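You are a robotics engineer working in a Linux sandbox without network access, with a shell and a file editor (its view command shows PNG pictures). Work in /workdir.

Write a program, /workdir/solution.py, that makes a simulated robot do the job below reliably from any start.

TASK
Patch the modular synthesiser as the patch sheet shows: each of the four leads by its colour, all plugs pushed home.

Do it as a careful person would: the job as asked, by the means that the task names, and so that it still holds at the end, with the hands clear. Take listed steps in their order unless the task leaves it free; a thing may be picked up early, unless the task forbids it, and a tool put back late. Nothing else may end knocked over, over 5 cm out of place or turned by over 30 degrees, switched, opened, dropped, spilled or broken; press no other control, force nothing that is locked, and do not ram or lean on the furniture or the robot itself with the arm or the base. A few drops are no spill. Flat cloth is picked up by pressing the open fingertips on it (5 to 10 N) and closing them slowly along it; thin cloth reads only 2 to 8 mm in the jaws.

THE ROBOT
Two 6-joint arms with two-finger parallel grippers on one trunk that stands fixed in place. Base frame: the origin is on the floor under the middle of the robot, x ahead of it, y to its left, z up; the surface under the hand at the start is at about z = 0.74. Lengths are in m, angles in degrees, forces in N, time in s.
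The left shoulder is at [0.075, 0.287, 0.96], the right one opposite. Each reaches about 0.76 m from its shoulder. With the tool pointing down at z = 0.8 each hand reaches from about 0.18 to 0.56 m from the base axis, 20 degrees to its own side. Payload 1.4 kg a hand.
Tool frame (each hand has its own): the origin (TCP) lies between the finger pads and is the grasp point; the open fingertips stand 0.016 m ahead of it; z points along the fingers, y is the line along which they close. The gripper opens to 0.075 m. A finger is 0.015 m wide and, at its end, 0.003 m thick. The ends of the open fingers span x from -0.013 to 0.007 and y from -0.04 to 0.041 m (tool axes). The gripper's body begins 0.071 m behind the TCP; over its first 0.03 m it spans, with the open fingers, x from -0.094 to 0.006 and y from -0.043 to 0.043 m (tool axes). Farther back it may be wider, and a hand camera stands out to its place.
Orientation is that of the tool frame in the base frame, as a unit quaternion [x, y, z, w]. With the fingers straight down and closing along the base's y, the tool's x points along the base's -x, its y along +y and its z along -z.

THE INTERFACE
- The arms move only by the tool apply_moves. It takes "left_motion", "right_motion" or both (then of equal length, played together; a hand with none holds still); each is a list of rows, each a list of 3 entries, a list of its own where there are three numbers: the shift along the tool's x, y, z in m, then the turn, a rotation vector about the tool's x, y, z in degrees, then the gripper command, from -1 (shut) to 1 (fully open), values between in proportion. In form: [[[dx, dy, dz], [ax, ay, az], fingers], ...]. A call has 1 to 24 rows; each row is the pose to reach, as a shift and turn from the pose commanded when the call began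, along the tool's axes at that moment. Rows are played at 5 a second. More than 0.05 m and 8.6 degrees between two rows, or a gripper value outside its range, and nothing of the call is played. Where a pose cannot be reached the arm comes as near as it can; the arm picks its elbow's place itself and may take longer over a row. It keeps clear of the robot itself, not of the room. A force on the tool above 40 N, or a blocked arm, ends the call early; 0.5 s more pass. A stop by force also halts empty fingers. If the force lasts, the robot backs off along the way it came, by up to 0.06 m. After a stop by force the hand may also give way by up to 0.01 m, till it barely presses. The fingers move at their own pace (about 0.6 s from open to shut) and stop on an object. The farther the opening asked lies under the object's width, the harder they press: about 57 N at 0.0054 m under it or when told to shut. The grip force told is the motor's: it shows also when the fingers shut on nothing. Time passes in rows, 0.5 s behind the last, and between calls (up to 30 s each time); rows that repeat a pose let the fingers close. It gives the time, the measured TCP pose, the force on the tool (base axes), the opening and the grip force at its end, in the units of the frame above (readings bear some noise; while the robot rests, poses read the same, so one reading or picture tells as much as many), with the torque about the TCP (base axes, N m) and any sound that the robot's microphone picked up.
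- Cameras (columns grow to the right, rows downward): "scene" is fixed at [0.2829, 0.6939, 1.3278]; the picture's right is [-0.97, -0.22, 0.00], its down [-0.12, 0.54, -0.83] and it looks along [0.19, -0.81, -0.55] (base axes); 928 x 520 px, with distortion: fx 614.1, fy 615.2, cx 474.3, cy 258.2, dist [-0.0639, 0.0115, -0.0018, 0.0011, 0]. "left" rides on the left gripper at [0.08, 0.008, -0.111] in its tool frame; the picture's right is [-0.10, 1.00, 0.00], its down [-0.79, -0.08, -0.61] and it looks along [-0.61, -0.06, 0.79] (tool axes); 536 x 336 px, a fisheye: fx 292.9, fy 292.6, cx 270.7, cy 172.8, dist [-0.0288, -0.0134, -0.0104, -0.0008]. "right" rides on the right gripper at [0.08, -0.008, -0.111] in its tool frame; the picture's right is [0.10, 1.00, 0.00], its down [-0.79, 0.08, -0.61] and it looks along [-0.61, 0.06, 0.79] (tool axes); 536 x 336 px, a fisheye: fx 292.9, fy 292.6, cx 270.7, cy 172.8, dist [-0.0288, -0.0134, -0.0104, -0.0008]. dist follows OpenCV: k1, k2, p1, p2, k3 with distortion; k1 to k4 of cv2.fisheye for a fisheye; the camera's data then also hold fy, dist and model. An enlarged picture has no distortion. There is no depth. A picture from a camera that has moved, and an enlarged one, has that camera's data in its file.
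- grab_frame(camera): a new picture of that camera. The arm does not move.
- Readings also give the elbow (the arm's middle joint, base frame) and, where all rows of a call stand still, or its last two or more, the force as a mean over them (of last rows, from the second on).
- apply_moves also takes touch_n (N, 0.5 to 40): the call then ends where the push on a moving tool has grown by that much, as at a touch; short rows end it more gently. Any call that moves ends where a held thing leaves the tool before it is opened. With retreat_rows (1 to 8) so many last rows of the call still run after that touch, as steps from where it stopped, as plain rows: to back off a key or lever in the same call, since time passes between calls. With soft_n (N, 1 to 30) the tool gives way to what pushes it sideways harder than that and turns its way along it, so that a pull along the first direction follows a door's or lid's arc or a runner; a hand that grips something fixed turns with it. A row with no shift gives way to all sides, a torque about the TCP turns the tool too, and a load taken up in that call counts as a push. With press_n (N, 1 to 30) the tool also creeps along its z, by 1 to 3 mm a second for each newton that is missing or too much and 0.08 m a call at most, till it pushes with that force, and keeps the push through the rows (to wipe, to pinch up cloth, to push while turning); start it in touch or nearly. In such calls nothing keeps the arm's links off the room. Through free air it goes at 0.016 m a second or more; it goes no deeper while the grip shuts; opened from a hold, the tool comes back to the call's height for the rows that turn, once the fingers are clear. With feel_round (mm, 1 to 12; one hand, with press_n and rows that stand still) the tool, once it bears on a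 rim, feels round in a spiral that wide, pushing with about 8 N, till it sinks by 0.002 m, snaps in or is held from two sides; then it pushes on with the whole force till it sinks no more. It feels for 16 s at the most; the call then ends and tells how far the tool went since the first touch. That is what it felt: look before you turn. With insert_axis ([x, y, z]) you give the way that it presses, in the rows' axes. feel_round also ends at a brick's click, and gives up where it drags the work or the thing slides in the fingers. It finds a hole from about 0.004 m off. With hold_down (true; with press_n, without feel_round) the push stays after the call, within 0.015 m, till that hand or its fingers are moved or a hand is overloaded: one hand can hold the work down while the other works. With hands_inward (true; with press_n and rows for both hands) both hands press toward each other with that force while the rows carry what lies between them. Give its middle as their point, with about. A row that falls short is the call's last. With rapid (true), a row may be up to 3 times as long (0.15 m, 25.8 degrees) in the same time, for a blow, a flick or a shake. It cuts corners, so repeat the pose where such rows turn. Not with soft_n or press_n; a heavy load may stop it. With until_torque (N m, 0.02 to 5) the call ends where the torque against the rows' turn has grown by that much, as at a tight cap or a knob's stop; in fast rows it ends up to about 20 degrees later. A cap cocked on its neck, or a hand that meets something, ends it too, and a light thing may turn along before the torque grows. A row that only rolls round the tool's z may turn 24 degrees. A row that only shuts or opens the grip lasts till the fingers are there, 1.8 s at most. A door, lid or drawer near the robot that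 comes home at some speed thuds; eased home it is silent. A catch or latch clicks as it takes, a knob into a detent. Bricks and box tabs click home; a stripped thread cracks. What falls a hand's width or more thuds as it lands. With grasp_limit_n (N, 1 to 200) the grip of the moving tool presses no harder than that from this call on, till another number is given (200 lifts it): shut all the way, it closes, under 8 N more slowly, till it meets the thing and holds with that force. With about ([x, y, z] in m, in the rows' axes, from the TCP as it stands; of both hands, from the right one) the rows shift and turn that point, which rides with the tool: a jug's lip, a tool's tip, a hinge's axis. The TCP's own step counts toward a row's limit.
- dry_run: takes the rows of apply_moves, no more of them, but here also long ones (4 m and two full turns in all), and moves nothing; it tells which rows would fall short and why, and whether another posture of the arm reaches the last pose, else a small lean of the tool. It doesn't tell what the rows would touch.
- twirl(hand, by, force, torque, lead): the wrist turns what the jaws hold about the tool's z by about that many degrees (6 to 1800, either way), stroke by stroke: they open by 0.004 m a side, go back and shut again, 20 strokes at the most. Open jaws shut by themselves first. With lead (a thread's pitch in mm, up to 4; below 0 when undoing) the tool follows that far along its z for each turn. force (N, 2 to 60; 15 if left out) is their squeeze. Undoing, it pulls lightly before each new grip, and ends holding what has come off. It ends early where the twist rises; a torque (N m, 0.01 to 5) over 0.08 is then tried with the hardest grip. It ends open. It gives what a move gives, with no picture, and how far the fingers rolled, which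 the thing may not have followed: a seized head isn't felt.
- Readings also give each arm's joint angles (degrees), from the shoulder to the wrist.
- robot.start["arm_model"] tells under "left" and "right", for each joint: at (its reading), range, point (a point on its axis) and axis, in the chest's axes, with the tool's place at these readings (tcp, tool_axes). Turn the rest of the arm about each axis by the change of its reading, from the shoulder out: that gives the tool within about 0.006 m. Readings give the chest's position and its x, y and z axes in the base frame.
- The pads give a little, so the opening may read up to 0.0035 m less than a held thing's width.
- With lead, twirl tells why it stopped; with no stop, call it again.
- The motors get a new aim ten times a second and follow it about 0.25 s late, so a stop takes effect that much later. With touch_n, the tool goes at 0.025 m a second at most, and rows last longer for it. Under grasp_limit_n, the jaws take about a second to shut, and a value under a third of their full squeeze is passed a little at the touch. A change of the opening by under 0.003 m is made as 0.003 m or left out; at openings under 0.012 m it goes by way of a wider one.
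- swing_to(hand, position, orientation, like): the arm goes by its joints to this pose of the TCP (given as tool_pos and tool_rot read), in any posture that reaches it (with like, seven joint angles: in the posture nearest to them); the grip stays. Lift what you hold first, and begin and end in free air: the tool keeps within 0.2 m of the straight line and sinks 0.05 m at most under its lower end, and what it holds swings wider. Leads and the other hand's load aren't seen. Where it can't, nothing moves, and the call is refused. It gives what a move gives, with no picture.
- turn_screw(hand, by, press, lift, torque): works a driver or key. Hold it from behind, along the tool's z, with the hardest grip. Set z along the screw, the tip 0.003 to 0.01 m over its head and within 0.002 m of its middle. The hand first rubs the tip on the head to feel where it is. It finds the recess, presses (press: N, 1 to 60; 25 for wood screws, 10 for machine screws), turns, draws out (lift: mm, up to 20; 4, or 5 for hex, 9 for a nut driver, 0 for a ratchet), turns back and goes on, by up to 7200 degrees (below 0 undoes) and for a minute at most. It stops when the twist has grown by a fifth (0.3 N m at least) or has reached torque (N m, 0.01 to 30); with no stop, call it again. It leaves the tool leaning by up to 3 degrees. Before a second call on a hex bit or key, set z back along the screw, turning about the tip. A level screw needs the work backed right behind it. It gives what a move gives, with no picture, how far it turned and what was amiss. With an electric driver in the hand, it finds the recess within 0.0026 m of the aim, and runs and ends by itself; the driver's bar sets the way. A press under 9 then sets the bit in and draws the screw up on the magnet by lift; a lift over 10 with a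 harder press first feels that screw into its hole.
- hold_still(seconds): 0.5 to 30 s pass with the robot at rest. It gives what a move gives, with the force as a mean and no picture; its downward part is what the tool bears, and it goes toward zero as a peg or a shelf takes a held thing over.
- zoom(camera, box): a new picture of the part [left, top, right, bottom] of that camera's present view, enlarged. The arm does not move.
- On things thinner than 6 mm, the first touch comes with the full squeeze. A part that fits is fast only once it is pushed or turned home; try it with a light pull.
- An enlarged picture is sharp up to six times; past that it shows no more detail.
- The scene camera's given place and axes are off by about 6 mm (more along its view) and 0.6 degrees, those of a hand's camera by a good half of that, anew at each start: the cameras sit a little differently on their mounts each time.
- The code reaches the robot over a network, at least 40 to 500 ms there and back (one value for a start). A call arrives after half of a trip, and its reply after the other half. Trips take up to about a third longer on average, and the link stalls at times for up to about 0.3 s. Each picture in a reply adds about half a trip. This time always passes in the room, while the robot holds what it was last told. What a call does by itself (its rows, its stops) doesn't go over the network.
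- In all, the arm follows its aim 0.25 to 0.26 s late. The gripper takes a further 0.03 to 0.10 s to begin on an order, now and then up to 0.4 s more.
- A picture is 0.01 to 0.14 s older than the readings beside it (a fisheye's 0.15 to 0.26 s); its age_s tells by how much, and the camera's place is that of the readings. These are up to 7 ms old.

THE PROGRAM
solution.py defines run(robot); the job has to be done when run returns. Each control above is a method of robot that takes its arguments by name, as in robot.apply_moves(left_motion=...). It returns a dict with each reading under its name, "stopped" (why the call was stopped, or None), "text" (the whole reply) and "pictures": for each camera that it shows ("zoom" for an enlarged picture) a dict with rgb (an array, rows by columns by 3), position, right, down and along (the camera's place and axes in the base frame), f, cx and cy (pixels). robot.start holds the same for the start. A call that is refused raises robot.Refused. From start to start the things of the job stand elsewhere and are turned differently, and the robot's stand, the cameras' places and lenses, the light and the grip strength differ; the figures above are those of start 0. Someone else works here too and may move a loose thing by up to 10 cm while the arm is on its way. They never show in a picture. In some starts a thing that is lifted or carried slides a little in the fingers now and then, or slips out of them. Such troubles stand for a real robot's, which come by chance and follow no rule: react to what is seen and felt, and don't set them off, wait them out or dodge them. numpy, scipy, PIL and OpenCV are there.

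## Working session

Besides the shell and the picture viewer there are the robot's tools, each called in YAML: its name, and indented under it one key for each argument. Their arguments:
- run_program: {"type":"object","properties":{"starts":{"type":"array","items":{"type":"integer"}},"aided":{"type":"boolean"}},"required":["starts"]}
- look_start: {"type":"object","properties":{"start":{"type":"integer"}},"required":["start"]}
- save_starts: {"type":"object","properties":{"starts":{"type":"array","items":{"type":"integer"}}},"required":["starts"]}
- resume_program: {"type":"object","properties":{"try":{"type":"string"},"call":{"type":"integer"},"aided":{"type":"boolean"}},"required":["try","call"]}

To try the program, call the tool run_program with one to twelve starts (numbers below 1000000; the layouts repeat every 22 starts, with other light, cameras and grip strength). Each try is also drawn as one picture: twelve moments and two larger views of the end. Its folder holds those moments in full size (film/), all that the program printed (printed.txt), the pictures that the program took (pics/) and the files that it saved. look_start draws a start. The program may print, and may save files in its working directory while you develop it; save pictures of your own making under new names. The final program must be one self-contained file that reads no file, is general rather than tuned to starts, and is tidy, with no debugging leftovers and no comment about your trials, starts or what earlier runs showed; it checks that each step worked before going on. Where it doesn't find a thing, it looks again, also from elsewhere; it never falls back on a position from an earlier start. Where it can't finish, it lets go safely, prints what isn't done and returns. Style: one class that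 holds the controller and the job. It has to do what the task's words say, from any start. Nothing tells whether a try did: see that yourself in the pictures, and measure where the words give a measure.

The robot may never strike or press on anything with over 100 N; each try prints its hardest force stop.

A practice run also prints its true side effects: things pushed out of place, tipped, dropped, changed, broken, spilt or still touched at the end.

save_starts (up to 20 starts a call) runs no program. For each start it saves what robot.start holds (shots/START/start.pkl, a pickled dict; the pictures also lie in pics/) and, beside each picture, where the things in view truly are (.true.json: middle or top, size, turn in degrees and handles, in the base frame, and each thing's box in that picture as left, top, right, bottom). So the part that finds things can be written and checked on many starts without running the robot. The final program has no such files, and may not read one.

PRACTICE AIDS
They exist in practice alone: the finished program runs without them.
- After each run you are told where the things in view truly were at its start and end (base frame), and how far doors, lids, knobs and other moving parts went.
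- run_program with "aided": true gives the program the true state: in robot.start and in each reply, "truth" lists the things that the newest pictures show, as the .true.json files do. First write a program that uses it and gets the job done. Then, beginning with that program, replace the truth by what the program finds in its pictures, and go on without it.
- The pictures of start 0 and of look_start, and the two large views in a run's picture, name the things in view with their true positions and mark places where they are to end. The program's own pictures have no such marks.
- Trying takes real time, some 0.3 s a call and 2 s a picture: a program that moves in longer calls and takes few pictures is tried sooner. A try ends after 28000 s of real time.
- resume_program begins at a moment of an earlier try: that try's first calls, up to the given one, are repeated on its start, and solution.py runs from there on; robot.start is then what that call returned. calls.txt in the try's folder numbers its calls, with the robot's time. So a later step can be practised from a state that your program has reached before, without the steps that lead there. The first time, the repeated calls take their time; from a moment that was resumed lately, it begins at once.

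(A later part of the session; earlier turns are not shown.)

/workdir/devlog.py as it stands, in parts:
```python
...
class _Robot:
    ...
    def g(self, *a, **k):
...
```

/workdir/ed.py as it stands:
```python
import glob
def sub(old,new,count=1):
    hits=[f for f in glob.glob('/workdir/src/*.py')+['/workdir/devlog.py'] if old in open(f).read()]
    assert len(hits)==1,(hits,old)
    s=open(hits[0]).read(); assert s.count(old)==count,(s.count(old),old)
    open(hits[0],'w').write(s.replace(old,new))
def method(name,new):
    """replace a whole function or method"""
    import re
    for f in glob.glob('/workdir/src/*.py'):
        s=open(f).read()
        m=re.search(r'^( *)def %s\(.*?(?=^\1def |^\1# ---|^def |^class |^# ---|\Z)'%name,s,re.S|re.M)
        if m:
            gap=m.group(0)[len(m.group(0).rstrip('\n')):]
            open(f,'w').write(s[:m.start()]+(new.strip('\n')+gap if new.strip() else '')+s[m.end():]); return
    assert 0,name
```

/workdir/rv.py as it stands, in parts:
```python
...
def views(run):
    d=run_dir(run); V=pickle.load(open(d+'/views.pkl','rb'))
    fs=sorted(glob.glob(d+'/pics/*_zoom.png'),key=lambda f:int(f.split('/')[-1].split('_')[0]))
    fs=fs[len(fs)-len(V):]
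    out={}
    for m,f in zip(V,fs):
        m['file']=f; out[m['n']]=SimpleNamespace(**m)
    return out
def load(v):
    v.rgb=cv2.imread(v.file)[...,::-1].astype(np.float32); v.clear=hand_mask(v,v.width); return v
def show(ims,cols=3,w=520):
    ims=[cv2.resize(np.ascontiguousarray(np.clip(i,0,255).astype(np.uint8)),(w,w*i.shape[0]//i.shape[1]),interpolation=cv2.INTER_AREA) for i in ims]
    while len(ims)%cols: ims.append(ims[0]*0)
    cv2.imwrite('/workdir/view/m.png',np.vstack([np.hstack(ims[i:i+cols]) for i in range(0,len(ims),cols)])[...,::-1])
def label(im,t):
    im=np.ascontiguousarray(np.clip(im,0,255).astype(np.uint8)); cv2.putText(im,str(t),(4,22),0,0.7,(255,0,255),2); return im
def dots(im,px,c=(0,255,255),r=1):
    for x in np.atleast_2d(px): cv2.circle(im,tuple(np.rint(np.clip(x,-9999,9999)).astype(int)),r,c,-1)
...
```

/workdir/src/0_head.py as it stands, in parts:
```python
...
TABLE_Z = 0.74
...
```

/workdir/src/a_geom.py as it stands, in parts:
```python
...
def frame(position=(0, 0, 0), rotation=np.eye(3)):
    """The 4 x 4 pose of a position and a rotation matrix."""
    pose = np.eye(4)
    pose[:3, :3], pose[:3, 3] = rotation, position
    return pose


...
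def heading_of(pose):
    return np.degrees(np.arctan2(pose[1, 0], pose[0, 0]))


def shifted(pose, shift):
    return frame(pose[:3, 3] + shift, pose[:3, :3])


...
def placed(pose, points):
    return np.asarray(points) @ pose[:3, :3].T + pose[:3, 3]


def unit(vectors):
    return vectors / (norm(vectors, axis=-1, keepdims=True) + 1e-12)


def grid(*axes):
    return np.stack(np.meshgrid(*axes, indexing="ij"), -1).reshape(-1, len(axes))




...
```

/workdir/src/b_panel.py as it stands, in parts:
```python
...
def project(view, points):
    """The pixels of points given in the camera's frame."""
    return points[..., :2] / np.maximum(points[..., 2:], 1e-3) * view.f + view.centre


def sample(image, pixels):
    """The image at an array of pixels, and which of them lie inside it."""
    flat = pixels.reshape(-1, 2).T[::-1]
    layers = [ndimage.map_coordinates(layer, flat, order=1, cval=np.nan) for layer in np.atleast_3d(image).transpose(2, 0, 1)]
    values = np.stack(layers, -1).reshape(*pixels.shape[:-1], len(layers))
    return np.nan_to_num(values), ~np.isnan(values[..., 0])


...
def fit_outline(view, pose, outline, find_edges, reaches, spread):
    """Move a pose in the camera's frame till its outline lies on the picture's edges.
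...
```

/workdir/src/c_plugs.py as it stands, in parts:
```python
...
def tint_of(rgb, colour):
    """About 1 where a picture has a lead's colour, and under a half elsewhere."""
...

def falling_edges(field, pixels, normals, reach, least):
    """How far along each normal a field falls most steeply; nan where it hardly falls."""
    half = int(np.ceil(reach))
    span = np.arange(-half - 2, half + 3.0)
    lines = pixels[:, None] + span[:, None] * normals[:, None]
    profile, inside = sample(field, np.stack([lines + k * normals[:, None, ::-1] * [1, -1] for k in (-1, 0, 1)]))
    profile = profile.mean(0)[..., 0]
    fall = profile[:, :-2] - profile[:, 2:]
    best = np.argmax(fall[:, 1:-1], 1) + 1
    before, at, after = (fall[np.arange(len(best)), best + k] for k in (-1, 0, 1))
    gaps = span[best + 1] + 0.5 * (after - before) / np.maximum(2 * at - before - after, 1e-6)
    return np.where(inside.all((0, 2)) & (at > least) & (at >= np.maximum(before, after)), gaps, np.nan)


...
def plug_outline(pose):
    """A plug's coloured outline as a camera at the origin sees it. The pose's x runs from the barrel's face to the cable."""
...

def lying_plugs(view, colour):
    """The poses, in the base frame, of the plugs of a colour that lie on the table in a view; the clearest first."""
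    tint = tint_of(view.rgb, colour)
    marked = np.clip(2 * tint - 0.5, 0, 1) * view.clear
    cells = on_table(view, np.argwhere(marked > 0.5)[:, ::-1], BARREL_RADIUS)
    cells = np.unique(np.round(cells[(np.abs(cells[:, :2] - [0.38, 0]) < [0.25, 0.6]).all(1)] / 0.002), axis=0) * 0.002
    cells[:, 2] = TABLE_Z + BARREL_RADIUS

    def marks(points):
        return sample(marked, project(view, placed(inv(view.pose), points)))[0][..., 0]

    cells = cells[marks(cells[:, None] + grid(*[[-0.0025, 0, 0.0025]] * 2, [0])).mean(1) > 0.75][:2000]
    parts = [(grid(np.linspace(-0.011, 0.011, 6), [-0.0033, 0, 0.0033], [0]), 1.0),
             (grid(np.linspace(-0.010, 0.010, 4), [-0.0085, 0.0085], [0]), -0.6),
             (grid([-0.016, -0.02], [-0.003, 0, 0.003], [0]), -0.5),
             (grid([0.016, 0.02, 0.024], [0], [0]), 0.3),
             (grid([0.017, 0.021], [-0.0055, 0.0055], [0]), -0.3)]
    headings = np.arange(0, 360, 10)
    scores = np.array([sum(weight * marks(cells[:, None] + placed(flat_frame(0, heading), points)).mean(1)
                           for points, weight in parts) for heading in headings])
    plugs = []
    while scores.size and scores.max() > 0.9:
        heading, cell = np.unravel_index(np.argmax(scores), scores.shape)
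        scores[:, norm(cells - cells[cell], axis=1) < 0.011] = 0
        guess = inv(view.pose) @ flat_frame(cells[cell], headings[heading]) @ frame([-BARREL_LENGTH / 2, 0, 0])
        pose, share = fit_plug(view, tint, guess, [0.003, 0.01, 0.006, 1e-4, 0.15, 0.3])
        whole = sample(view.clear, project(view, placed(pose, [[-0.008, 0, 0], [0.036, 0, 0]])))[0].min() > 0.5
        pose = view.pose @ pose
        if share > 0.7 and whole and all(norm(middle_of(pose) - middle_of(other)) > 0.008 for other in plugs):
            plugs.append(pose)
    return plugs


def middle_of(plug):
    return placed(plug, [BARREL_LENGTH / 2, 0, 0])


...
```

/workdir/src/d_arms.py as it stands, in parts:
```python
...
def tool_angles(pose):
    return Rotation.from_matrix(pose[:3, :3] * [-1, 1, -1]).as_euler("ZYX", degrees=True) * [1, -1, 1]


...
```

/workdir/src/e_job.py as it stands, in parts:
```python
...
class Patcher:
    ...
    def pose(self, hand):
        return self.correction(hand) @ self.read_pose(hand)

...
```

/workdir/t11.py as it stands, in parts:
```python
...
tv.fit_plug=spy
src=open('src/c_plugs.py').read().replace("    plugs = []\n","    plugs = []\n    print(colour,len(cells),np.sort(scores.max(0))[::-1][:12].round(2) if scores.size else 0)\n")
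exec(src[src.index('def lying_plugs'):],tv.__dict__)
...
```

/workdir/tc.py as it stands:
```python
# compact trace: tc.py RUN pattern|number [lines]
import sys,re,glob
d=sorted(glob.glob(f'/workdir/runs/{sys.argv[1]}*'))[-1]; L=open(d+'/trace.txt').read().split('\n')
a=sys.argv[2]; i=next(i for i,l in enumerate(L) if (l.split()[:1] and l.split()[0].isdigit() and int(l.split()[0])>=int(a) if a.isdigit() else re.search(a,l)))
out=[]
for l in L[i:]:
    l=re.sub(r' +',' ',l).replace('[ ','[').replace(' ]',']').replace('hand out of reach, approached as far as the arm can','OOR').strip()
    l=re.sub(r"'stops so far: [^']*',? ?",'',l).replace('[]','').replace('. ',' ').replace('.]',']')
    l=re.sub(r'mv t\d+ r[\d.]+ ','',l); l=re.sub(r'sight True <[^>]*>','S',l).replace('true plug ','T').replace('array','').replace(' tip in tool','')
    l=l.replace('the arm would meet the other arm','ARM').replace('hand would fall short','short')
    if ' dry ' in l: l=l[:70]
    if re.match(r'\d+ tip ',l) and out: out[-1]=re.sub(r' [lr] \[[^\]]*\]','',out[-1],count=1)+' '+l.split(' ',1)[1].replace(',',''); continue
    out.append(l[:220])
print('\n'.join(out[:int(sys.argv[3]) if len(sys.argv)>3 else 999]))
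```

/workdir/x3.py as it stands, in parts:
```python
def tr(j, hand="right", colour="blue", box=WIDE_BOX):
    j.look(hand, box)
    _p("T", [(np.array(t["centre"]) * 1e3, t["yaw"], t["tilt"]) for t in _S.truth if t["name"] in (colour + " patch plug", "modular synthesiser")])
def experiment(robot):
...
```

```bash
cd /workdir && python tc.py 019_start105 140 22; echo; python tc.py 019_start106 20 16; echo; python tc.py 019_start109 432 12; echo; python tc.py 019_start107 342 14; cat tv.py
```

```text
140 12 l [385 -142.9 807.3] [-18.6 15.3 -5.4] F[-3.9 5.1 0] w59.8 g0
141 plug_near <[370.7 -125.4 748.2] h-23> err [-15.1 5.7 3.1] 1 tilt -0.3 true 0
142 dry left short: row 1 (row 1: the arm can't take that pose from th
144 5 l [386.3 -158.2 788.5] [-17.5 27.7 -7.1] F[1.9 -3.8 -0.4] w29.9 g0
145 plug_near None
146 2 l [385.9 -156.7 814.7] [-17.5 27.4 -6.9] F[-0.2 0 -0.4] w29.9 g0
146 < pick False
146 > survey blue 2
147 11 l [343.8 101.9 1002] [3.4 1.3 -4.2] F[0.1 0.6 -0.6] w29.9 g0 r [340.6 -123.1 1000.2] [-1.8 -0.2 0.9] F[-2.5 -1.1 -1.9] w74.8 g0
149 < survey [[<[370 -116.4 746.9] h-23>,<[353.4 -156.7 746.6] h-23>],arr]
150 9 r [314.2 -393.3 969.6] [-2 -1.4 -0.7] F[-0.5 0.9 -0.5] w74.8 g0
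150 > pick left blue <[370 -116.4 746.9] h-23> carrying_grasp
152 12 l [382.9 -138.6 802.9] [-18.8 14.3 -4.6] F[-2.9 3.4 -1] w59.8 g0
153 plug_near <[370.2 -124 748.3] h-23> err [-15.6 7.2 3.1] 1 tilt -1.0 true 0
154 dry left short: row 1 (row 1: the arm can't take that pose from th
156 4 l [385.1 -157.1 787.9] [-17.5 27.7 -7.3] F[1.2 -2.9 -1] w29.9 g0
157 plug_near None
158 2 l [384.5 -155.6 816.4] [-17.5 27.5 -7.2] F[-0.3 -0.1 0.3] w29.9 g0
158 < pick False
158 > survey blue 2
159 11 l [344.6 103 1000.6] [3.3 1.1 -4.2] F[-0.9 -0.2 -0.1] w29.9 g0 r [341.3 -122.6 1000.4] [-1.6 -0 0.9] F[-0.3 -1.1 -0.9] w74.8 g0
161 < survey [[<[370.1 -117.5 746.4] h-23>,<[353.3 -157.7 746.3] h-23>],arr]

20 11 l [324.2 123 1002] [3.1 -2.4 0.4] F[-1 0 -0.4] w75.0 g0 r [327.6 -121.2 1000.4] [3.2 -2.8 0.1] F[-0.8 0.4 -1.7] w75.0 g0
22 < survey [[<[400.8 76.1 746] h33>,<[377.8 115.5 746.1] h31>],arr]
22 > take_plug right red [[<[400.8 76.1 746] h33>,<[377.8 115.5 746.1] h31>],arr]
23 8 l [303.3 345.5 972.7] [2.9 -4.9 -1.7] F[-0.1 -0.3 0.3] w75.0 g0
23 > pick right red <[400.8 76.1 746] h33> carrying_grasp
25 12 r [401.6 75.1 794.8] [36.9 34.9 -2] F[-0.5 -0.7 -0.4] w60.0 g0
26 plug_near None
27 2 r [400.6 74.4 820.3] [36.9 34.7 -2.1] F[-1.1 -1.9 -0.3] w60.0 g0
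27 < pick False
27 > survey red 2
28 9 l [325.6 121.6 1000.5] [3 -2.8 -0] F[2.5 -1.5 0.7] w75.0 g0 r [326.5 -122.4 997.6] [3.2 -3.4 -0.2] F[-1 0 -1.9] w60.0 g0
30 < survey [[<[399.8 74.1 745.8] h33>,<[376.9 113.7 745.9] h31>],arr]
31 8 l [303.9 341.1 971.5] [3.3 -5.1 -1.3] F[0.6 0.2 -0.3] w75.0 g0
31 > pick right red <[399.8 74.1 745.8] h33> carrying_grasp
33 12 r [400.2 73.5 795.3] [36.4 34.7 -1.7] F[-1.8 -1.3 1] w60.0 g0
34 plug_near <[401 77.1 747.9] h33> err [5.4 3.5 2.1] -0 tilt 1.3 true -1

433 13 r [323.3 192 808.3] [-9.6 27.3 5.8] F[-1 -1.9 -0.7] w59.8 g0
434 plug_near <[329.7 162.6 747.4] h-9> err [6.6 -6.9 3.4] -3 tilt 5.5 true 0
436 5 r [324.2 191 780.4] [-9.3 27.1 4.7] F[-0.7 0.7 0.6] w29.7 g0
437 plug_near None
438 3 r [327 191.4 812.4] [-9.6 27.4 5.1] F[-0.3 -0.7 -0.3] w29.7 g0
438 < pick False
438 > survey green 2
439 11 l [330.1 134.9 1000.7] [-1.1 -3.8 -1.9] F[-3.4 2.1 -1.6] w74.5 g0 r [339.5 -98.4 995.5] [1.7 3.5 1.2] F[-1.2 -0.4 -1] w29.7 g0
441 < survey [[<[330 204.5 744.9] h-9>,<[323.6 161 744.7] h-9>],arr]
442 10 l [301.7 439.6 970] [-0.9 -3.6 -4] F[-1.9 -1.5 -1.1] w74.5 g0
442 > pick right green <[323.6 161 744.7] h-9> carrying_grasp
443 dry right short: row 1 (row 1: the arm can't take that pose from t

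342 4 r [280.5 -9.4 760.5] [-3.2 -11.5 -2.1] F[0.9 -0.3 2.9] w9.2 g60
342 < set_down <[262.2 1.1 749.2] h0>
342 > leave_plug right
343 2 r [279.9 -11.3 760.4] [-3.1 -11.8 -2.5] F[0.2 -0.9 2.8] w30.1 g0
344 3 r [280.8 -12.2 808.8] [-3.3 -11.8 -2.5] F[-1.1 0 -0.9] w30.1 g0
345 10 r [301.6 -273.7 969.6] [-2.9 -6 -0] F[1.3 0.3 -0.3] w75.0 g0
346 > pick left yellow <[262.2 1.1 749.2] h0> plugging_grasp
348 12 l [279.3 -3.7 804.7] [-1.8 -29.3 0.2] F[-0.6 0.8 0.2] w60.0 g0
349 plug_near None
350 2 l [278.4 -1.9 833.2] [-1.6 -29.4 0.8] F[-1.3 1.3 -1.1] w60.0 g0
350 < pick False
350 > survey yellow 2
351 8 l [330.2 110.1 1003.7] [-1.4 0.1 0.2] F[0.4 0.2 0.2] w60.0 g0 r [327.3 -126.7 1000] [-2.9 -2.3 -1] F[-1.2 -1.2 -1.3] w75.0 g0
353 < survey [[<[310.5 -159.2 746.3] h51>,<[263.2 -0.7 745.7] h-5>],arr]
import pickle,glob,time,sys
exec(''.join(open(f).read() for f in sorted(glob.glob('/workdir/src/[0a-e]*.py'))))
np.set_printoptions(suppress=True,linewidth=200,precision=3)
def mkview(pic,state=None,hand=None):
    v=SimpleNamespace(rgb=pic['rgb'].astype(np.float32),f=pic['f'],centre=np.array([pic['cx'],pic['cy']]))
    R=Rotation.from_matrix(np.array([pic['right'],pic['down'],pic['along']]).T).as_matrix()
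    v.pose=frame(pic['position'],R)
    if hand in('left','right'):
        v.T=frame(state[hand+'_tool_pos'],Rotation.from_quat(state[hand+'_tool_rot']).as_matrix())
        v.tool=inv(v.pose)@v.T
        v.clear=hand_mask(v,state[hand+'_width'])
    else: v.clear=np.ones(v.rgb.shape[:2],np.float32)
    return v
SY={5:(0.565,0.130,-3.0),6:(0.548,0.047,4.2),19:(0.523,-0.122,-3.0),14:(0.521,-0.0725,-1.4)}
```

```bash
cd /workdir && cat > /tmp/v.py <<'E'
exec(open('rv.py').read().split("if __name__")[0])
ims=[]
for run,ns in (("019_start105",(141,145)),("019_start106",(26,34)),("019_start109",(434,437)),("019_start107",(349,))):
    V=views(run)
    for n in ns: ims.append(label(load(V[n]).rgb,f"{run[-3:]} {n}"))
show(ims,4,330)
E
python /tmp/v.py; grep explain runs/019*/trace.txt | sed 's/array//g; s/  */ /g'
```

```text
runs/019_start101/trace.txt: 17 explain True 8 {'left': ([ 2. , -0.5, 0.5, -1.3, 2.1, -0.7]), 'right': ([-0.6, 0.1, 0.2, 1.5, 0.3, -6.6])} {'left': ([-0.5, 1. , 1.3]), 'right': ([-7.2, -0.9, -4.1])} <[547.1 27.7 798. ] h-1>
runs/019_start102/trace.txt: 17 explain True 8 {'left': ([-0.3, 0.1, 0.6, 2. , 0.2, 0. ]), 'right': ([ 0.1, -0. , 0.2, 1.5, 0. , 1.7])} {'left': ([ 3.7, -0.7, -1.3]), 'right': ([-3.3, 0.8, 5.5])} <[514. -69. 798.] h-1>
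runs/019_start104/trace.txt: 17 explain True 8 {'left': ([-0.6, -0.3, 0.2, -0.3, 0.5, 1.6]), 'right': ([ 1.6, -0.6, 0.4, -3.1, 1.7, -3.4])} {'left': ([ 1.9, 3.7, -4.6]), 'right': ([ 4.8, 2.5, -2.8])} <[565.9 28. 798. ] h8>
runs/019_start105/trace.txt: 17 explain True 8 {'left': ([-0.2, 0.2, 1. , 4. , 1.9, -3.5]), 'right': ([ 1.3, 0. , 0.4, 1.5, -0.1, -0.5])} {'left': ([ 0.5, 2.3, -8.6]), 'right': ([ 0.8, -3.5, -1.1])} <[519. -73.9 798. ] h-5>
runs/019_start106/trace.txt: 17 explain True 8 {'left': ([ 0.9, -0.9, 0.8, -2.3, 1.3, -2.1]), 'right': ([-0.1, -0.4, 0.3, -0.7, 0.5, 3. ])} {'left': ([-1.1, 2.1, 4.3]), 'right': ([ 1.2, 2.4, -3.3])} <[524.7 -8.6 798. ] h0>
runs/019_start107/trace.txt: 17 explain True 8 {'left': ([-1. , -1.3, 2.4, -1.2, -0.2, 0.5]), 'right': ([ 1.5, -0.6, 0.4, -2.2, 0.1, -1.4])} {'left': ([-1.7, -1.3, -4.9]), 'right': ([ 2.8, -0. , 5.9])} <[ 528.8 -110.2 798. ] h-2>
runs/019_start108/trace.txt: 17 explain True 8 {'left': ([-0. , 0.1, -0. , 1.7, -1.1, -1.4]), 'right': ([-0.3, -0.4, 0.9, 1.5, -0.3, -2.4])} {'left': ([-2. , -0.7, -2.8]), 'right': ([-1. , 3. , 0.5])} <[510.9 64.3 798. ] h-0>
runs/019_start109/trace.txt: 17 explain True 8 {'left': ([ 3.5, -1.4, 1.2, -2.3, 3.2, 4.8]), 'right': ([-3. , -0.2, 0.9, 3.8, -1.7, -1.2])} {'left': ([-3. , -2.1, -7.4]), 'right': ([1.6, 2.3, 0.3])} <[514. -3.2 798. ] h2>
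```

View /workdir/view/m.png

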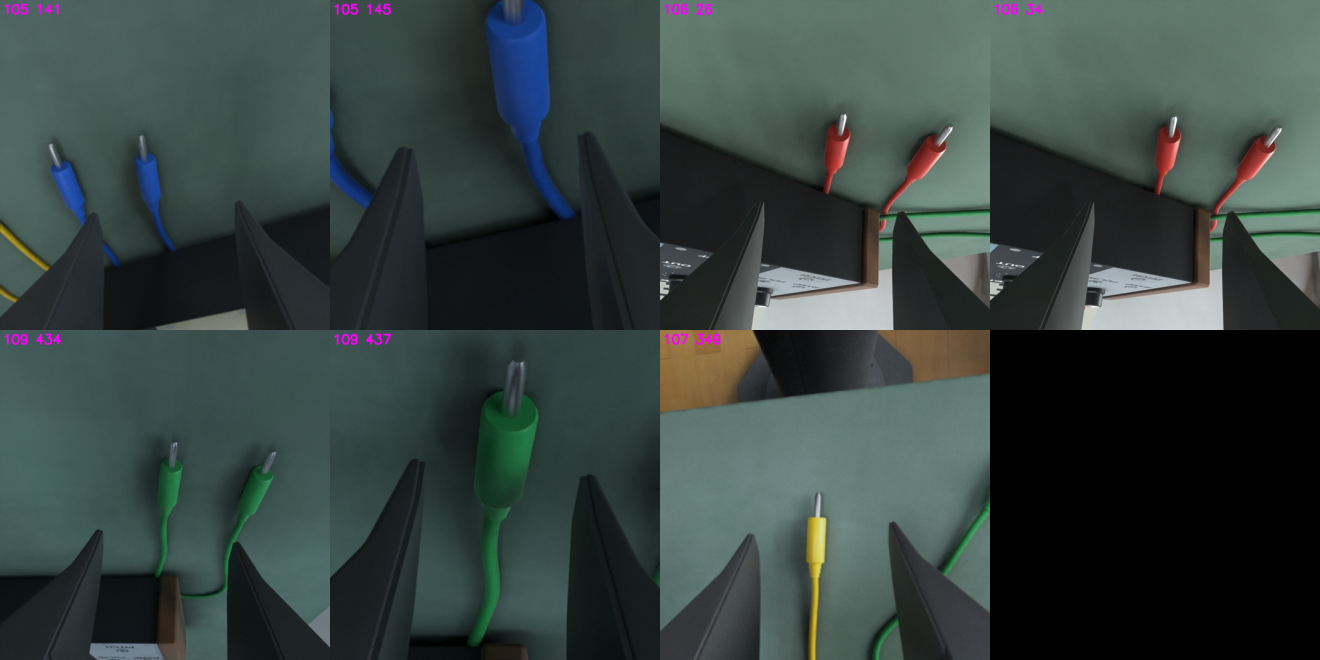

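```bash
cd /workdir && cat > /tmp/v.py <<'E'
exec(open('rv.py').read().split("if __name__")[0])
import inspect as I
src=open('src/c_plugs.py').read()
s=src[src.index('def lying_plugs'):src.index('def middle_of')]
s=s.replace("    plugs = []\n","    plugs = []; print('  cells',len(cells),'best',scores.max() if scores.size else None)\n").replace("        pose = view.pose @ pose\n","        pose = view.pose @ pose; print('   share',share,whole,pose[:3,3],heading_of(pose))\n")
exec(s)
for run,ns,c in (("019_start105",(141,145),'blue'),("019_start106",(26,34),'red'),("019_start109",(434,437),'green'),("019_start107",(349,),'yellow')):
    V=views(run)
    for n in ns:
        v=load(V[n]); print(run,n,v.pose[:3,3]); lying_plugs(v,c); t=tint_of(v.rgb,c); print('   tint pct',np.percentile(t,[50,99,99.5,99.9]))
        print('   true',[(t['centre'],t['yaw']) for t in v.truth if t['name']==c+' patch plug'])
E
python /tmp/v.py
```

```text
019_start105 141 [ 0.291 -0.074  0.883]
  cells 121 best 1.2994332
   share 0.9655172413793104 True [ 0.371 -0.125  0.748] -22.848297555072033
   share 0.9655172413793104 False [ 0.354 -0.165  0.749] -23.351350142441486
   share 0.13793103448275862 False [ 0.395 -0.186  0.746] 156.91922199102044
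   tint pct [-0.061  1.098  1.151  1.204]
   true [([0.395, -0.135, 0.745], -114.0), ([0.377, -0.175, 0.745], -114.0)]
019_start105 145 [ 0.278 -0.081  0.837]
  cells 58 best 1.3
   share 0.7931034482758621 False [ 0.367 -0.121  0.748] -22.705699459146302
   share 0.3448275862068966 True [ 0.4   -0.135  0.744] 157.58180687142305
   tint pct [0.    1.202 1.223 1.253]
   true [([0.395, -0.135, 0.745], -114.0), ([0.377, -0.175, 0.745], -114.0)]
019_start106 26 [ 0.302 -0.     0.838]
  cells 120 best 1.1999199
   share 0.9310344827586207 True [0.379 0.119 0.746] 29.365129941616807
   share 0.6206896551724138 True [0.405 0.08  0.745] 30.90140876344142
   share 0.3620689655172414 True [0.411 0.142 0.746] -136.73762714041
   share 0.3275862068965517 True [0.437 0.101 0.745] -144.879086411666
   tint pct [-0.276  1.031  1.125  1.227]
   true [([0.381, 0.118, 0.745], -59.0), ([0.404, 0.079, 0.746], -57.0)]
019_start106 34 [ 0.301 -0.002  0.839]
  cells 120 best 1.2122195
   share 0.9310344827586207 True [0.379 0.12  0.746] 29.309563666072105
   share 0.9310344827586207 True [0.401 0.077 0.748] 32.55384216356999
   share 0.3620689655172414 True [0.41  0.142 0.747] -136.73169452411477
   share 0.5517241379310345 True [0.434 0.099 0.744] -144.18713699598058
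   tint pct [-0.276  1.024  1.123  1.214]
   true [([0.381, 0.118, 0.745], -59.0), ([0.404, 0.079, 0.746], -57.0)]
019_start109 434 [0.216 0.17  0.868]
  cells 184 best 1.2511029
   share 0.9310344827586207 True [0.338 0.208 0.746] -11.040670845914468
   share 0.9655172413793104 True [0.33  0.163 0.747] -8.550970402186412
   share 0.29310344827586204 True [0.502 0.165 0.745] 110.57088242554406
   share 0.39655172413793105 False [0.486 0.202 0.743] -67.12987410139584
   share 0.3103448275862069 True [0.371 0.16  0.746] -178.47271423679248
   share 0.3448275862068966 True [0.378 0.206 0.746] -176.4037777602865
   tint pct [0.049 1.149 1.224 1.328]
   true [([0.338, 0.212, 0.745], -96.0), ([0.333, 0.168, 0.745], -96.0)]
019_start109 437 [0.217 0.17  0.841]
  cells 62 best 1.1788893
   share 0.4827586206896552 True [0.334 0.161 0.746] -10.12008292497061
   share 0.20689655172413793 True [0.371 0.153 0.747] 163.20917201788265
   tint pct [0.058 1.272 1.316 1.385]
   true [([0.338, 0.212, 0.745], -96.0), ([0.333, 0.168, 0.745], -96.0)]
019_start107 349 [0.266 0.011 0.937]
  cells 18 best 0.96569955
   share 0.39655172413793105 True [ 0.262 -0.006  0.744] 1.1837612734662106
   tint pct [-0.705  0.612  1.005  1.19 ]
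   true [([0.274, -0.008, 0.745], -98.0), ([0.314, -0.159, 0.745], -41.0)]
```

```bash
cd /workdir && cat > /tmp/v.py <<'E'
exec(open('rv.py').read().split("if __name__")[0])
_f=fit_plug; G=[]
def fit_plug(view,tint,pose,spread):
    r=_f(view,tint,pose,spread); G.append((pose,r[0],r[1])); return r
ims=[]
for run,n,c,k in (("019_start106",26,'red',1),("019_start109",437,'green',0),("019_start107",349,'yellow',0)):
    V=views(run); v=load(V[n]); G.clear(); lying_plugs(v,c); g,p,s=G[k]
    px=project(v,plug_outline(p)[0]); c0=px.mean(0); r=np.ptp(px,axis=0).max()*0.75; lo=np.maximum(c0-r,0).astype(int); hi=(c0+r).astype(int); z=400/(2*r)
    t=tint_of(v.rgb,c)
    for base in (v.rgb,np.dstack([np.clip(t*v.rgb.sum(2),0,None)/np.max(t*v.rgb.sum(2))*255]*3)):
        im=cv2.resize(base[lo[1]:hi[1],lo[0]:hi[0]],None,fx=z,fy=z,interpolation=cv2.INTER_CUBIC); im=label(im,f"{n} {s:.2f}")
        dots(im,(project(v,plug_outline(g)[0])-lo+.5)*z,(255,0,255),1); dots(im,(px-lo+.5)*z,(0,255,255),2); ims.append(cv2.resize(im,(400,400)))
show(ims[::2]+ims[1::2],3,380)
E
python /tmp/v.py
```

```text
(no output)
```

View /workdir/view/m.png

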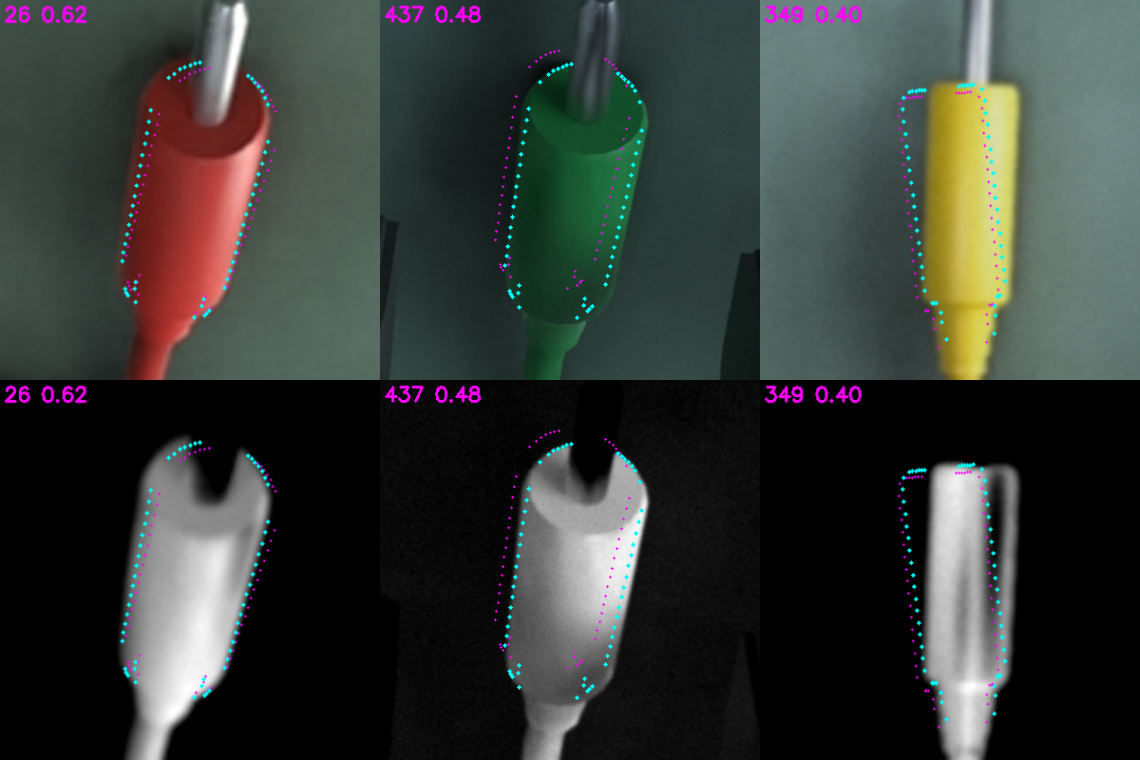

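```bash
cd /workdir && cat > bench.py <<'E'
# benchmark of lying_plugs on the saved close views
exec(open('rv.py').read().split("if __name__")[0])
import re,os
def cases():
    out=[]
    for d in sorted(glob.glob('runs/01[89]_*'))+sorted(glob.glob('runs/0[2-9]*')):
        run=d.split('/')[1]
        if not os.path.exists(d+'/views.pkl') or run[:3] in('020','021'): continue
        V=views(run); c=None; mine=[]; seen=set()
        for l in open(d+'/trace.txt'):
            w=l.split()
            if len(w)>4 and w[1]=='>' and w[2]=='pick': c=w[4]
            if len(w)>2 and w[1]=='plug_near' and int(w[0]) in V:
                v=V[int(w[0])]; key=(c,v.hand,*np.round(v.pose[:3,3]/0.012),w[2]=='None')
                if key not in seen: seen.add(key); mine.append((run,v,c,w[2]=='None'))
        out+=mine
    return out
if __name__=='__main__':
    C=cases(); t0=time.time(); bad=[]; E=[]
    _f=fit_plug; S=[]
    def fit_plug(*a): r=_f(*a); S.append(r[1]); return r
    for run,v,c,was in C:
        load(v); S.clear(); P=lying_plugs(v,c); tip=placed(v.pose@v.tool,[0,0,0.016]); del v.rgb,v.clear
        T=min([t for t in v.truth if t['name']==c+' patch plug'],key=lambda t:norm((t['centre']-tip)[:2]),default=None)
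        p=min(P,key=lambda p:norm((middle_of(p)-tip)[:2]),default=None)
        if p is None or norm((middle_of(p)-tip)[:2])>0.025: bad.append((run[-3:],v.n,c[0],'was' if was else 'NEW',np.round(sorted(S)[::-1][:2],2).tolist()))
        elif T: E.append([*((placed(p,[0.01,0,0])-T['centre'])*1e3),(heading_of(p)-T['yaw']+90)%360-180,np.degrees(np.arcsin(p[2,0]))-(90-T['tilt']),max(S)])
    E=np.array(E); print(len(C),'views',len(bad),'missed %.2f s each'%((time.time()-t0)/len(C))); print(bad); print('z,yaw,tilt,share  median',np.median(E[:,2:],0),'sd',E[:,2:].std(0),'max',np.abs(E[:,2:5]).max(0),'share<.85',(E[:,5]<.85).sum())
E
python bench.py
```

```text
352 views 23 missed 0.11 s each
[('105', 145, 'b', 'was', [0.79, 0.34]), ('105', 165, 'b', 'was', [0.6, 0.34]), ('105', 173, 'b', 'was', [0.97]), ('105', 184, 'b', 'was', []), ('105', 216, 'b', 'was', [0.52, 0.34]), ('106', 26, 'r', 'was', [0.93, 0.62]), ('106', 37, 'r', 'was', [0.48, 0.21]), ('106', 116, 'r', 'was', [0.64, 0.52]), ('106', 127, 'r', 'was', [0.64, 0.17]), ('106', 138, 'r', 'was', [0.55, 0.28]), ('106', 343, 'r', 'was', [0.57, 0.17]), ('107', 138, 'b', 'was', [0.71, 0.66]), ('107', 149, 'b', 'was', [0.53]), ('107', 349, 'y', 'was', [0.4]), ('107', 358, 'y', 'was', [0.38]), ('107', 376, 'y', 'was', [0.36]), ('107', 530, 'y', 'was', [0.38]), ('108', 882, 'b', 'was', [0.64, 0.31]), ('108', 911, 'b', 'was', [0.41, 0.28]), ('109', 437, 'g', 'was', [0.48, 0.21]), ('109', 507, 'g', 'was', [0.59, 0.59]), ('109', 667, 'g', 'was', [0.74, 0.59]), ('109', 778, 'g', 'was', [0.6, 0.59])]
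z,yaw,tilt,share  median [ 2.253  0.236 -0.601  0.966] sd [1.162 1.138 1.67  0.048] max [6.166 3.015 5.521] share<.85 18
```

```bash
cd /workdir && cat > /tmp/p.py <<'E'
from ed import *
method('fit_plug','''
def fit_plug(view, tint, pose, spread):
    """A plug's exact pose in the camera's frame from a near one, and the share of its outline that confirms it."""
    slides = np.linspace(-2.5, 2.5, 41)[:, None, None] * spread[0] * np.array([1, 0, 0])
    barrel, before = (sample(np.clip(tint, 0, 0.7), project(view, placed(pose, grid(stretch, [-0.002, 0, 0.002], [0]) + slides)))[0].mean((1, 2))
                      for stretch in (np.linspace(0.001, 0.008, 8), np.linspace(-0.008, -0.001, 8)))
    pose = pose @ frame(slides[np.argmax(barrel - before - 2 * np.abs(slides[:, 0, 0])), 0])
    millimetre = 0.001 * view.f / pose[2, 3]
    reaches = np.maximum(np.array([3, 2, 1.5, 0.8, 0.5]) * millimetre, 3)
    shape = cv2.GaussianBlur(np.clip(tint, 0.15, 0.6), (0, 0), 0.15 * millimetre)
    field = tint * view.rgb.sum(2)
    level = np.median(sample(field, project(view, placed(pose, grid(np.linspace(0.003, 0.023, 9), [0], [0]))))[0])

    def find_edges(pixels, normals, reach):
        if reach > reaches[-2]:
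            return falling_edges(shape, pixels, normals, reach, 0.15 / millimetre)
        return falling_edges(field, pixels, normals, reach, 0.08 * max(level, 40))

    pose, seen = fit_outline(view, pose, plug_outline, find_edges, reaches, spread)
    return pose, seen.mean()
''')
E
cp -r src /tmp/src_019; PYTHONPATH=. python /tmp/p.py; python bench.py
```

```text
352 views 24 missed 0.12 s each
[('105', 145, 'b', 'was', [0.79, 0.33]), ('105', 165, 'b', 'was', [0.53, 0.36]), ('105', 173, 'b', 'was', [0.97]), ('105', 184, 'b', 'was', []), ('105', 216, 'b', 'was', [0.52, 0.36]), ('106', 26, 'r', 'was', [0.91, 0.62]), ('106', 37, 'r', 'was', [0.5, 0.17]), ('106', 116, 'r', 'was', [0.66, 0.43]), ('106', 127, 'r', 'was', [0.59, 0.17]), ('106', 138, 'r', 'was', [0.47, 0.19]), ('106', 343, 'r', 'was', [0.59, 0.19]), ('107', 138, 'b', 'was', [0.69, 0.69]), ('107', 207, 'b', 'NEW', [0.53, 0.33]), ('107', 349, 'y', 'was', [0.38]), ('107', 358, 'y', 'was', [0.4]), ('107', 376, 'y', 'was', [0.38]), ('107', 530, 'y', 'was', [0.38]), ('107', 607, 'y', 'NEW', [0.36]), ('108', 882, 'b', 'was', [0.59, 0.31]), ('108', 911, 'b', 'was', [0.45, 0.21]), ('109', 437, 'g', 'was', [0.52, 0.17]), ('109', 507, 'g', 'was', [0.6, 0.59]), ('109', 667, 'g', 'was', [0.5, 0.48]), ('109', 778, 'g', 'was', [0.57, 0.47])]
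z,yaw,tilt,share  median [ 2.255  0.234 -0.603  0.966] sd [1.159 1.106 1.64  0.049] max [6.068 2.99  5.091] share<.85 19
```

```bash
cd /workdir && cp /tmp/src_019/c_plugs.py src/ && cat > /tmp/p.py <<'E'
from ed import *
sub('''def falling_edges(''','''def without_glints(field, width):
    """A field with its dips that are narrower than so many pixels filled in."""
    return cv2.morphologyEx(field, cv2.MORPH_CLOSE, np.ones((int(width) | 1,) * 2))


def falling_edges(''')
sub('''    field = tint * view.rgb.sum(2)
''','''    field = without_glints(tint * view.rgb.sum(2), 0.003 * view.f / pose[2, 3])
''')
sub('''    tint = tint_of(view.rgb, colour)
    marked = np.clip(2 * tint - 0.5, 0, 1) * view.clear
''','''    tint = without_glints(tint_of(view.rgb, colour), 0.002 * view.f / (view.pose[2, 3] - TABLE_Z + 0.04))
    marked = np.clip(2 * tint - 0.5, 0, 1) * view.clear
''')
sub('''        pose, share = fit_plug(view, tint, guess, [0.003, 0.01, 0.006, 1e-4, 0.15, 0.3])
''','''        fits = [fit_plug(view, tint, shifted(guess, nearer * unit(-guess[:3, 3])), [0.003, 0.01, 0.006, 1e-4, 0.15, 0.3])
                for nearer in (0, 0.009, 0.018, -0.009)]
        pose, share = max(fits, key=lambda fit: round(fit[1], 1))
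''')
sub("[[-0.008, 0, 0], [0.036, 0, 0]]","[[-0.003, 0, 0], [0.034, 0, 0]]")
E
PYTHONPATH=. python /tmp/p.py; python bench.py
```

```text
352 views 5 missed 0.29 s each
[('105', 173, 'b', 'was', [0.97, 0.97]), ('105', 184, 'b', 'was', []), ('107', 149, 'b', 'was', [0.64, 0.53]), ('107', 335, 'y', 'NEW', [0.66, 0.6]), ('108', 882, 'b', 'was', [0.64, 0.6])]
z,yaw,tilt,share  median [ 2.328  0.161 -0.736  0.966] sd [2.03  1.13  1.743 0.034] max [11.481  3.001  6.768] share<.85 2
```

```bash
cd /workdir && cat > /tmp/v.py <<'E'
exec(open('bench.py').read().split("if __name__=='__main__':\n    C")[0])
_f=fit_plug; G=[]
def fit_plug(view,tint,pose,spread):
    r=_f(view,tint,pose,spread); G.append((pose,r[0],r[1])); return r
ims=[]
for run,v,c,was in cases():
    load(v); G.clear(); P=lying_plugs(v,c); tip=placed(v.pose@v.tool,[0,0,0.016])
    p=min(P,key=lambda p:norm((middle_of(p)-tip)[:2]),default=None)
    key=(run[-3:],v.n)
    if key in (('107',149),('107',335),('108',882),('105',173)) or p is not None and abs(middle_of(p)[2]-0.7474)>0.006:
        k=min(range(0,len(G),4),key=lambda k:norm((middle_of(v.pose@G[k][1])-tip)[:2])); g=G[k:k+4]
        print(key,'pitch %.0f'%tool_angles(v.pose@v.tool)[1],'dist %.0f'%(g[0][0][2,3]*1e3),[(round(s,2),round(middle_of(v.pose@q)[2]*1e3,1)) for _,q,s in g])
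        _,q,s=max(g,key=lambda a:a[2]); px=project(v,plug_outline(q)[0]); c0=px.mean(0); r=np.ptp(px,axis=0).max()*0.9; lo=np.maximum(c0-r,0).astype(int); hi=(c0+r).astype(int); z=400/(2*r)
        im=label(cv2.resize(v.rgb[lo[1]:hi[1],lo[0]:hi[0]],None,fx=z,fy=z,interpolation=cv2.INTER_CUBIC),f"{key} {s:.2f}"); dots(im,(px-lo+.5)*z,(0,255,255),2); ims.append(cv2.resize(im,(400,400)))
    del v.rgb,v.clear
show(ims[:12],4,280)
E
python /tmp/v.py
```

```text
('105', 165) pitch 11 dist 171 [(np.float64(0.6), np.float64(748.0)), (np.float64(0.97), np.float64(755.5)), (np.float64(0.93), np.float64(759.2)), (np.float64(0.4), np.float64(740.2))]
('105', 173) pitch 0 dist 201 [(np.float64(0.97), np.float64(747.7)), (np.float64(0.97), np.float64(752.4)), (np.float64(0.93), np.float64(757.5)), (np.float64(0.97), np.float64(741.9))]
('105', 216) pitch 12 dist 173 [(np.float64(0.5), np.float64(747.4)), (np.float64(0.97), np.float64(756.1)), (np.float64(0.95), np.float64(759.8)), (np.float64(0.4), np.float64(740.0))]
('107', 138) pitch -12 dist 177 [(np.float64(0.76), np.float64(745.8)), (np.float64(0.9), np.float64(755.7)), (np.float64(0.84), np.float64(760.2)), (np.float64(0.6), np.float64(740.8))]
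('107', 146) pitch -12 dist 174 [(np.float64(0.69), np.float64(746.1)), (np.float64(0.88), np.float64(755.9)), (np.float64(0.81), np.float64(760.5)), (np.float64(0.5), np.float64(739.4))]
('107', 149) pitch -12 dist 151 [(np.float64(0.53), np.float64(747.5)), (np.float64(0.64), np.float64(754.8)), (np.float64(0.41), np.float64(763.0)), (np.float64(0.29), np.float64(739.9))]
('107', 207) pitch -30 dist 162 [(np.float64(0.83), np.float64(751.3)), (np.float64(0.78), np.float64(755.0)), (np.float64(0.9), np.float64(756.4)), (np.float64(0.5), np.float64(736.0))]
('107', 335) pitch -12 dist 162 [(np.float64(0.66), np.float64(747.2)), (np.float64(0.6), np.float64(751.3)), (np.float64(0.4), np.float64(761.5)), (np.float64(0.45), np.float64(738.0))]
('107', 349) pitch -29 dist 189 [(np.float64(0.95), np.float64(750.2)), (np.float64(1.0), np.float64(754.8)), (np.float64(0.9), np.float64(760.3)), (np.float64(0.53), np.float64(736.2))]
('107', 358) pitch -30 dist 186 [(np.float64(0.74), np.float64(748.5)), (np.float64(1.0), np.float64(755.3)), (np.float64(0.88), np.float64(761.0)), (np.float64(0.28), np.float64(736.3))]
('107', 376) pitch -30 dist 183 [(np.float64(0.76), np.float64(749.3)), (np.float64(1.0), np.float64(754.9)), (np.float64(0.9), np.float64(760.9)), (np.float64(0.28), np.float64(736.2))]
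('107', 530) pitch -30 dist 188 [(np.float64(0.34), np.float64(745.0)), (np.float64(1.0), np.float64(754.9)), (np.float64(0.9), np.float64(760.9)), (np.float64(0.33), np.float64(736.2))]
('107', 607) pitch -30 dist 186 [(np.float64(0.83), np.float64(749.6)), (np.float64(1.0), np.float64(755.2)), (np.float64(0.88), np.float64(760.6)), (np.float64(0.26), np.float64(736.2))]
('108', 882) pitch 12 dist 162 [(np.float64(0.64), np.float64(742.8)), (np.float64(0.6), np.float64(749.2)), (np.float64(0.53), np.float64(754.1)), (np.float64(0.53), np.float64(735.5))]
('109', 437) pitch 24 dist 148 [(np.float64(0.5), np.float64(747.6)), (np.float64(0.93), np.float64(753.8)), (np.float64(0.9), np.float64(755.7)), (np.float64(0.34), np.float64(740.1))]
('109', 507) pitch 12 dist 172 [(np.float64(0.52), np.float64(746.7)), (np.float64(0.97), np.float64(755.7)), (np.float64(0.95), np.float64(759.7)), (np.float64(0.47), np.float64(739.2))]
```

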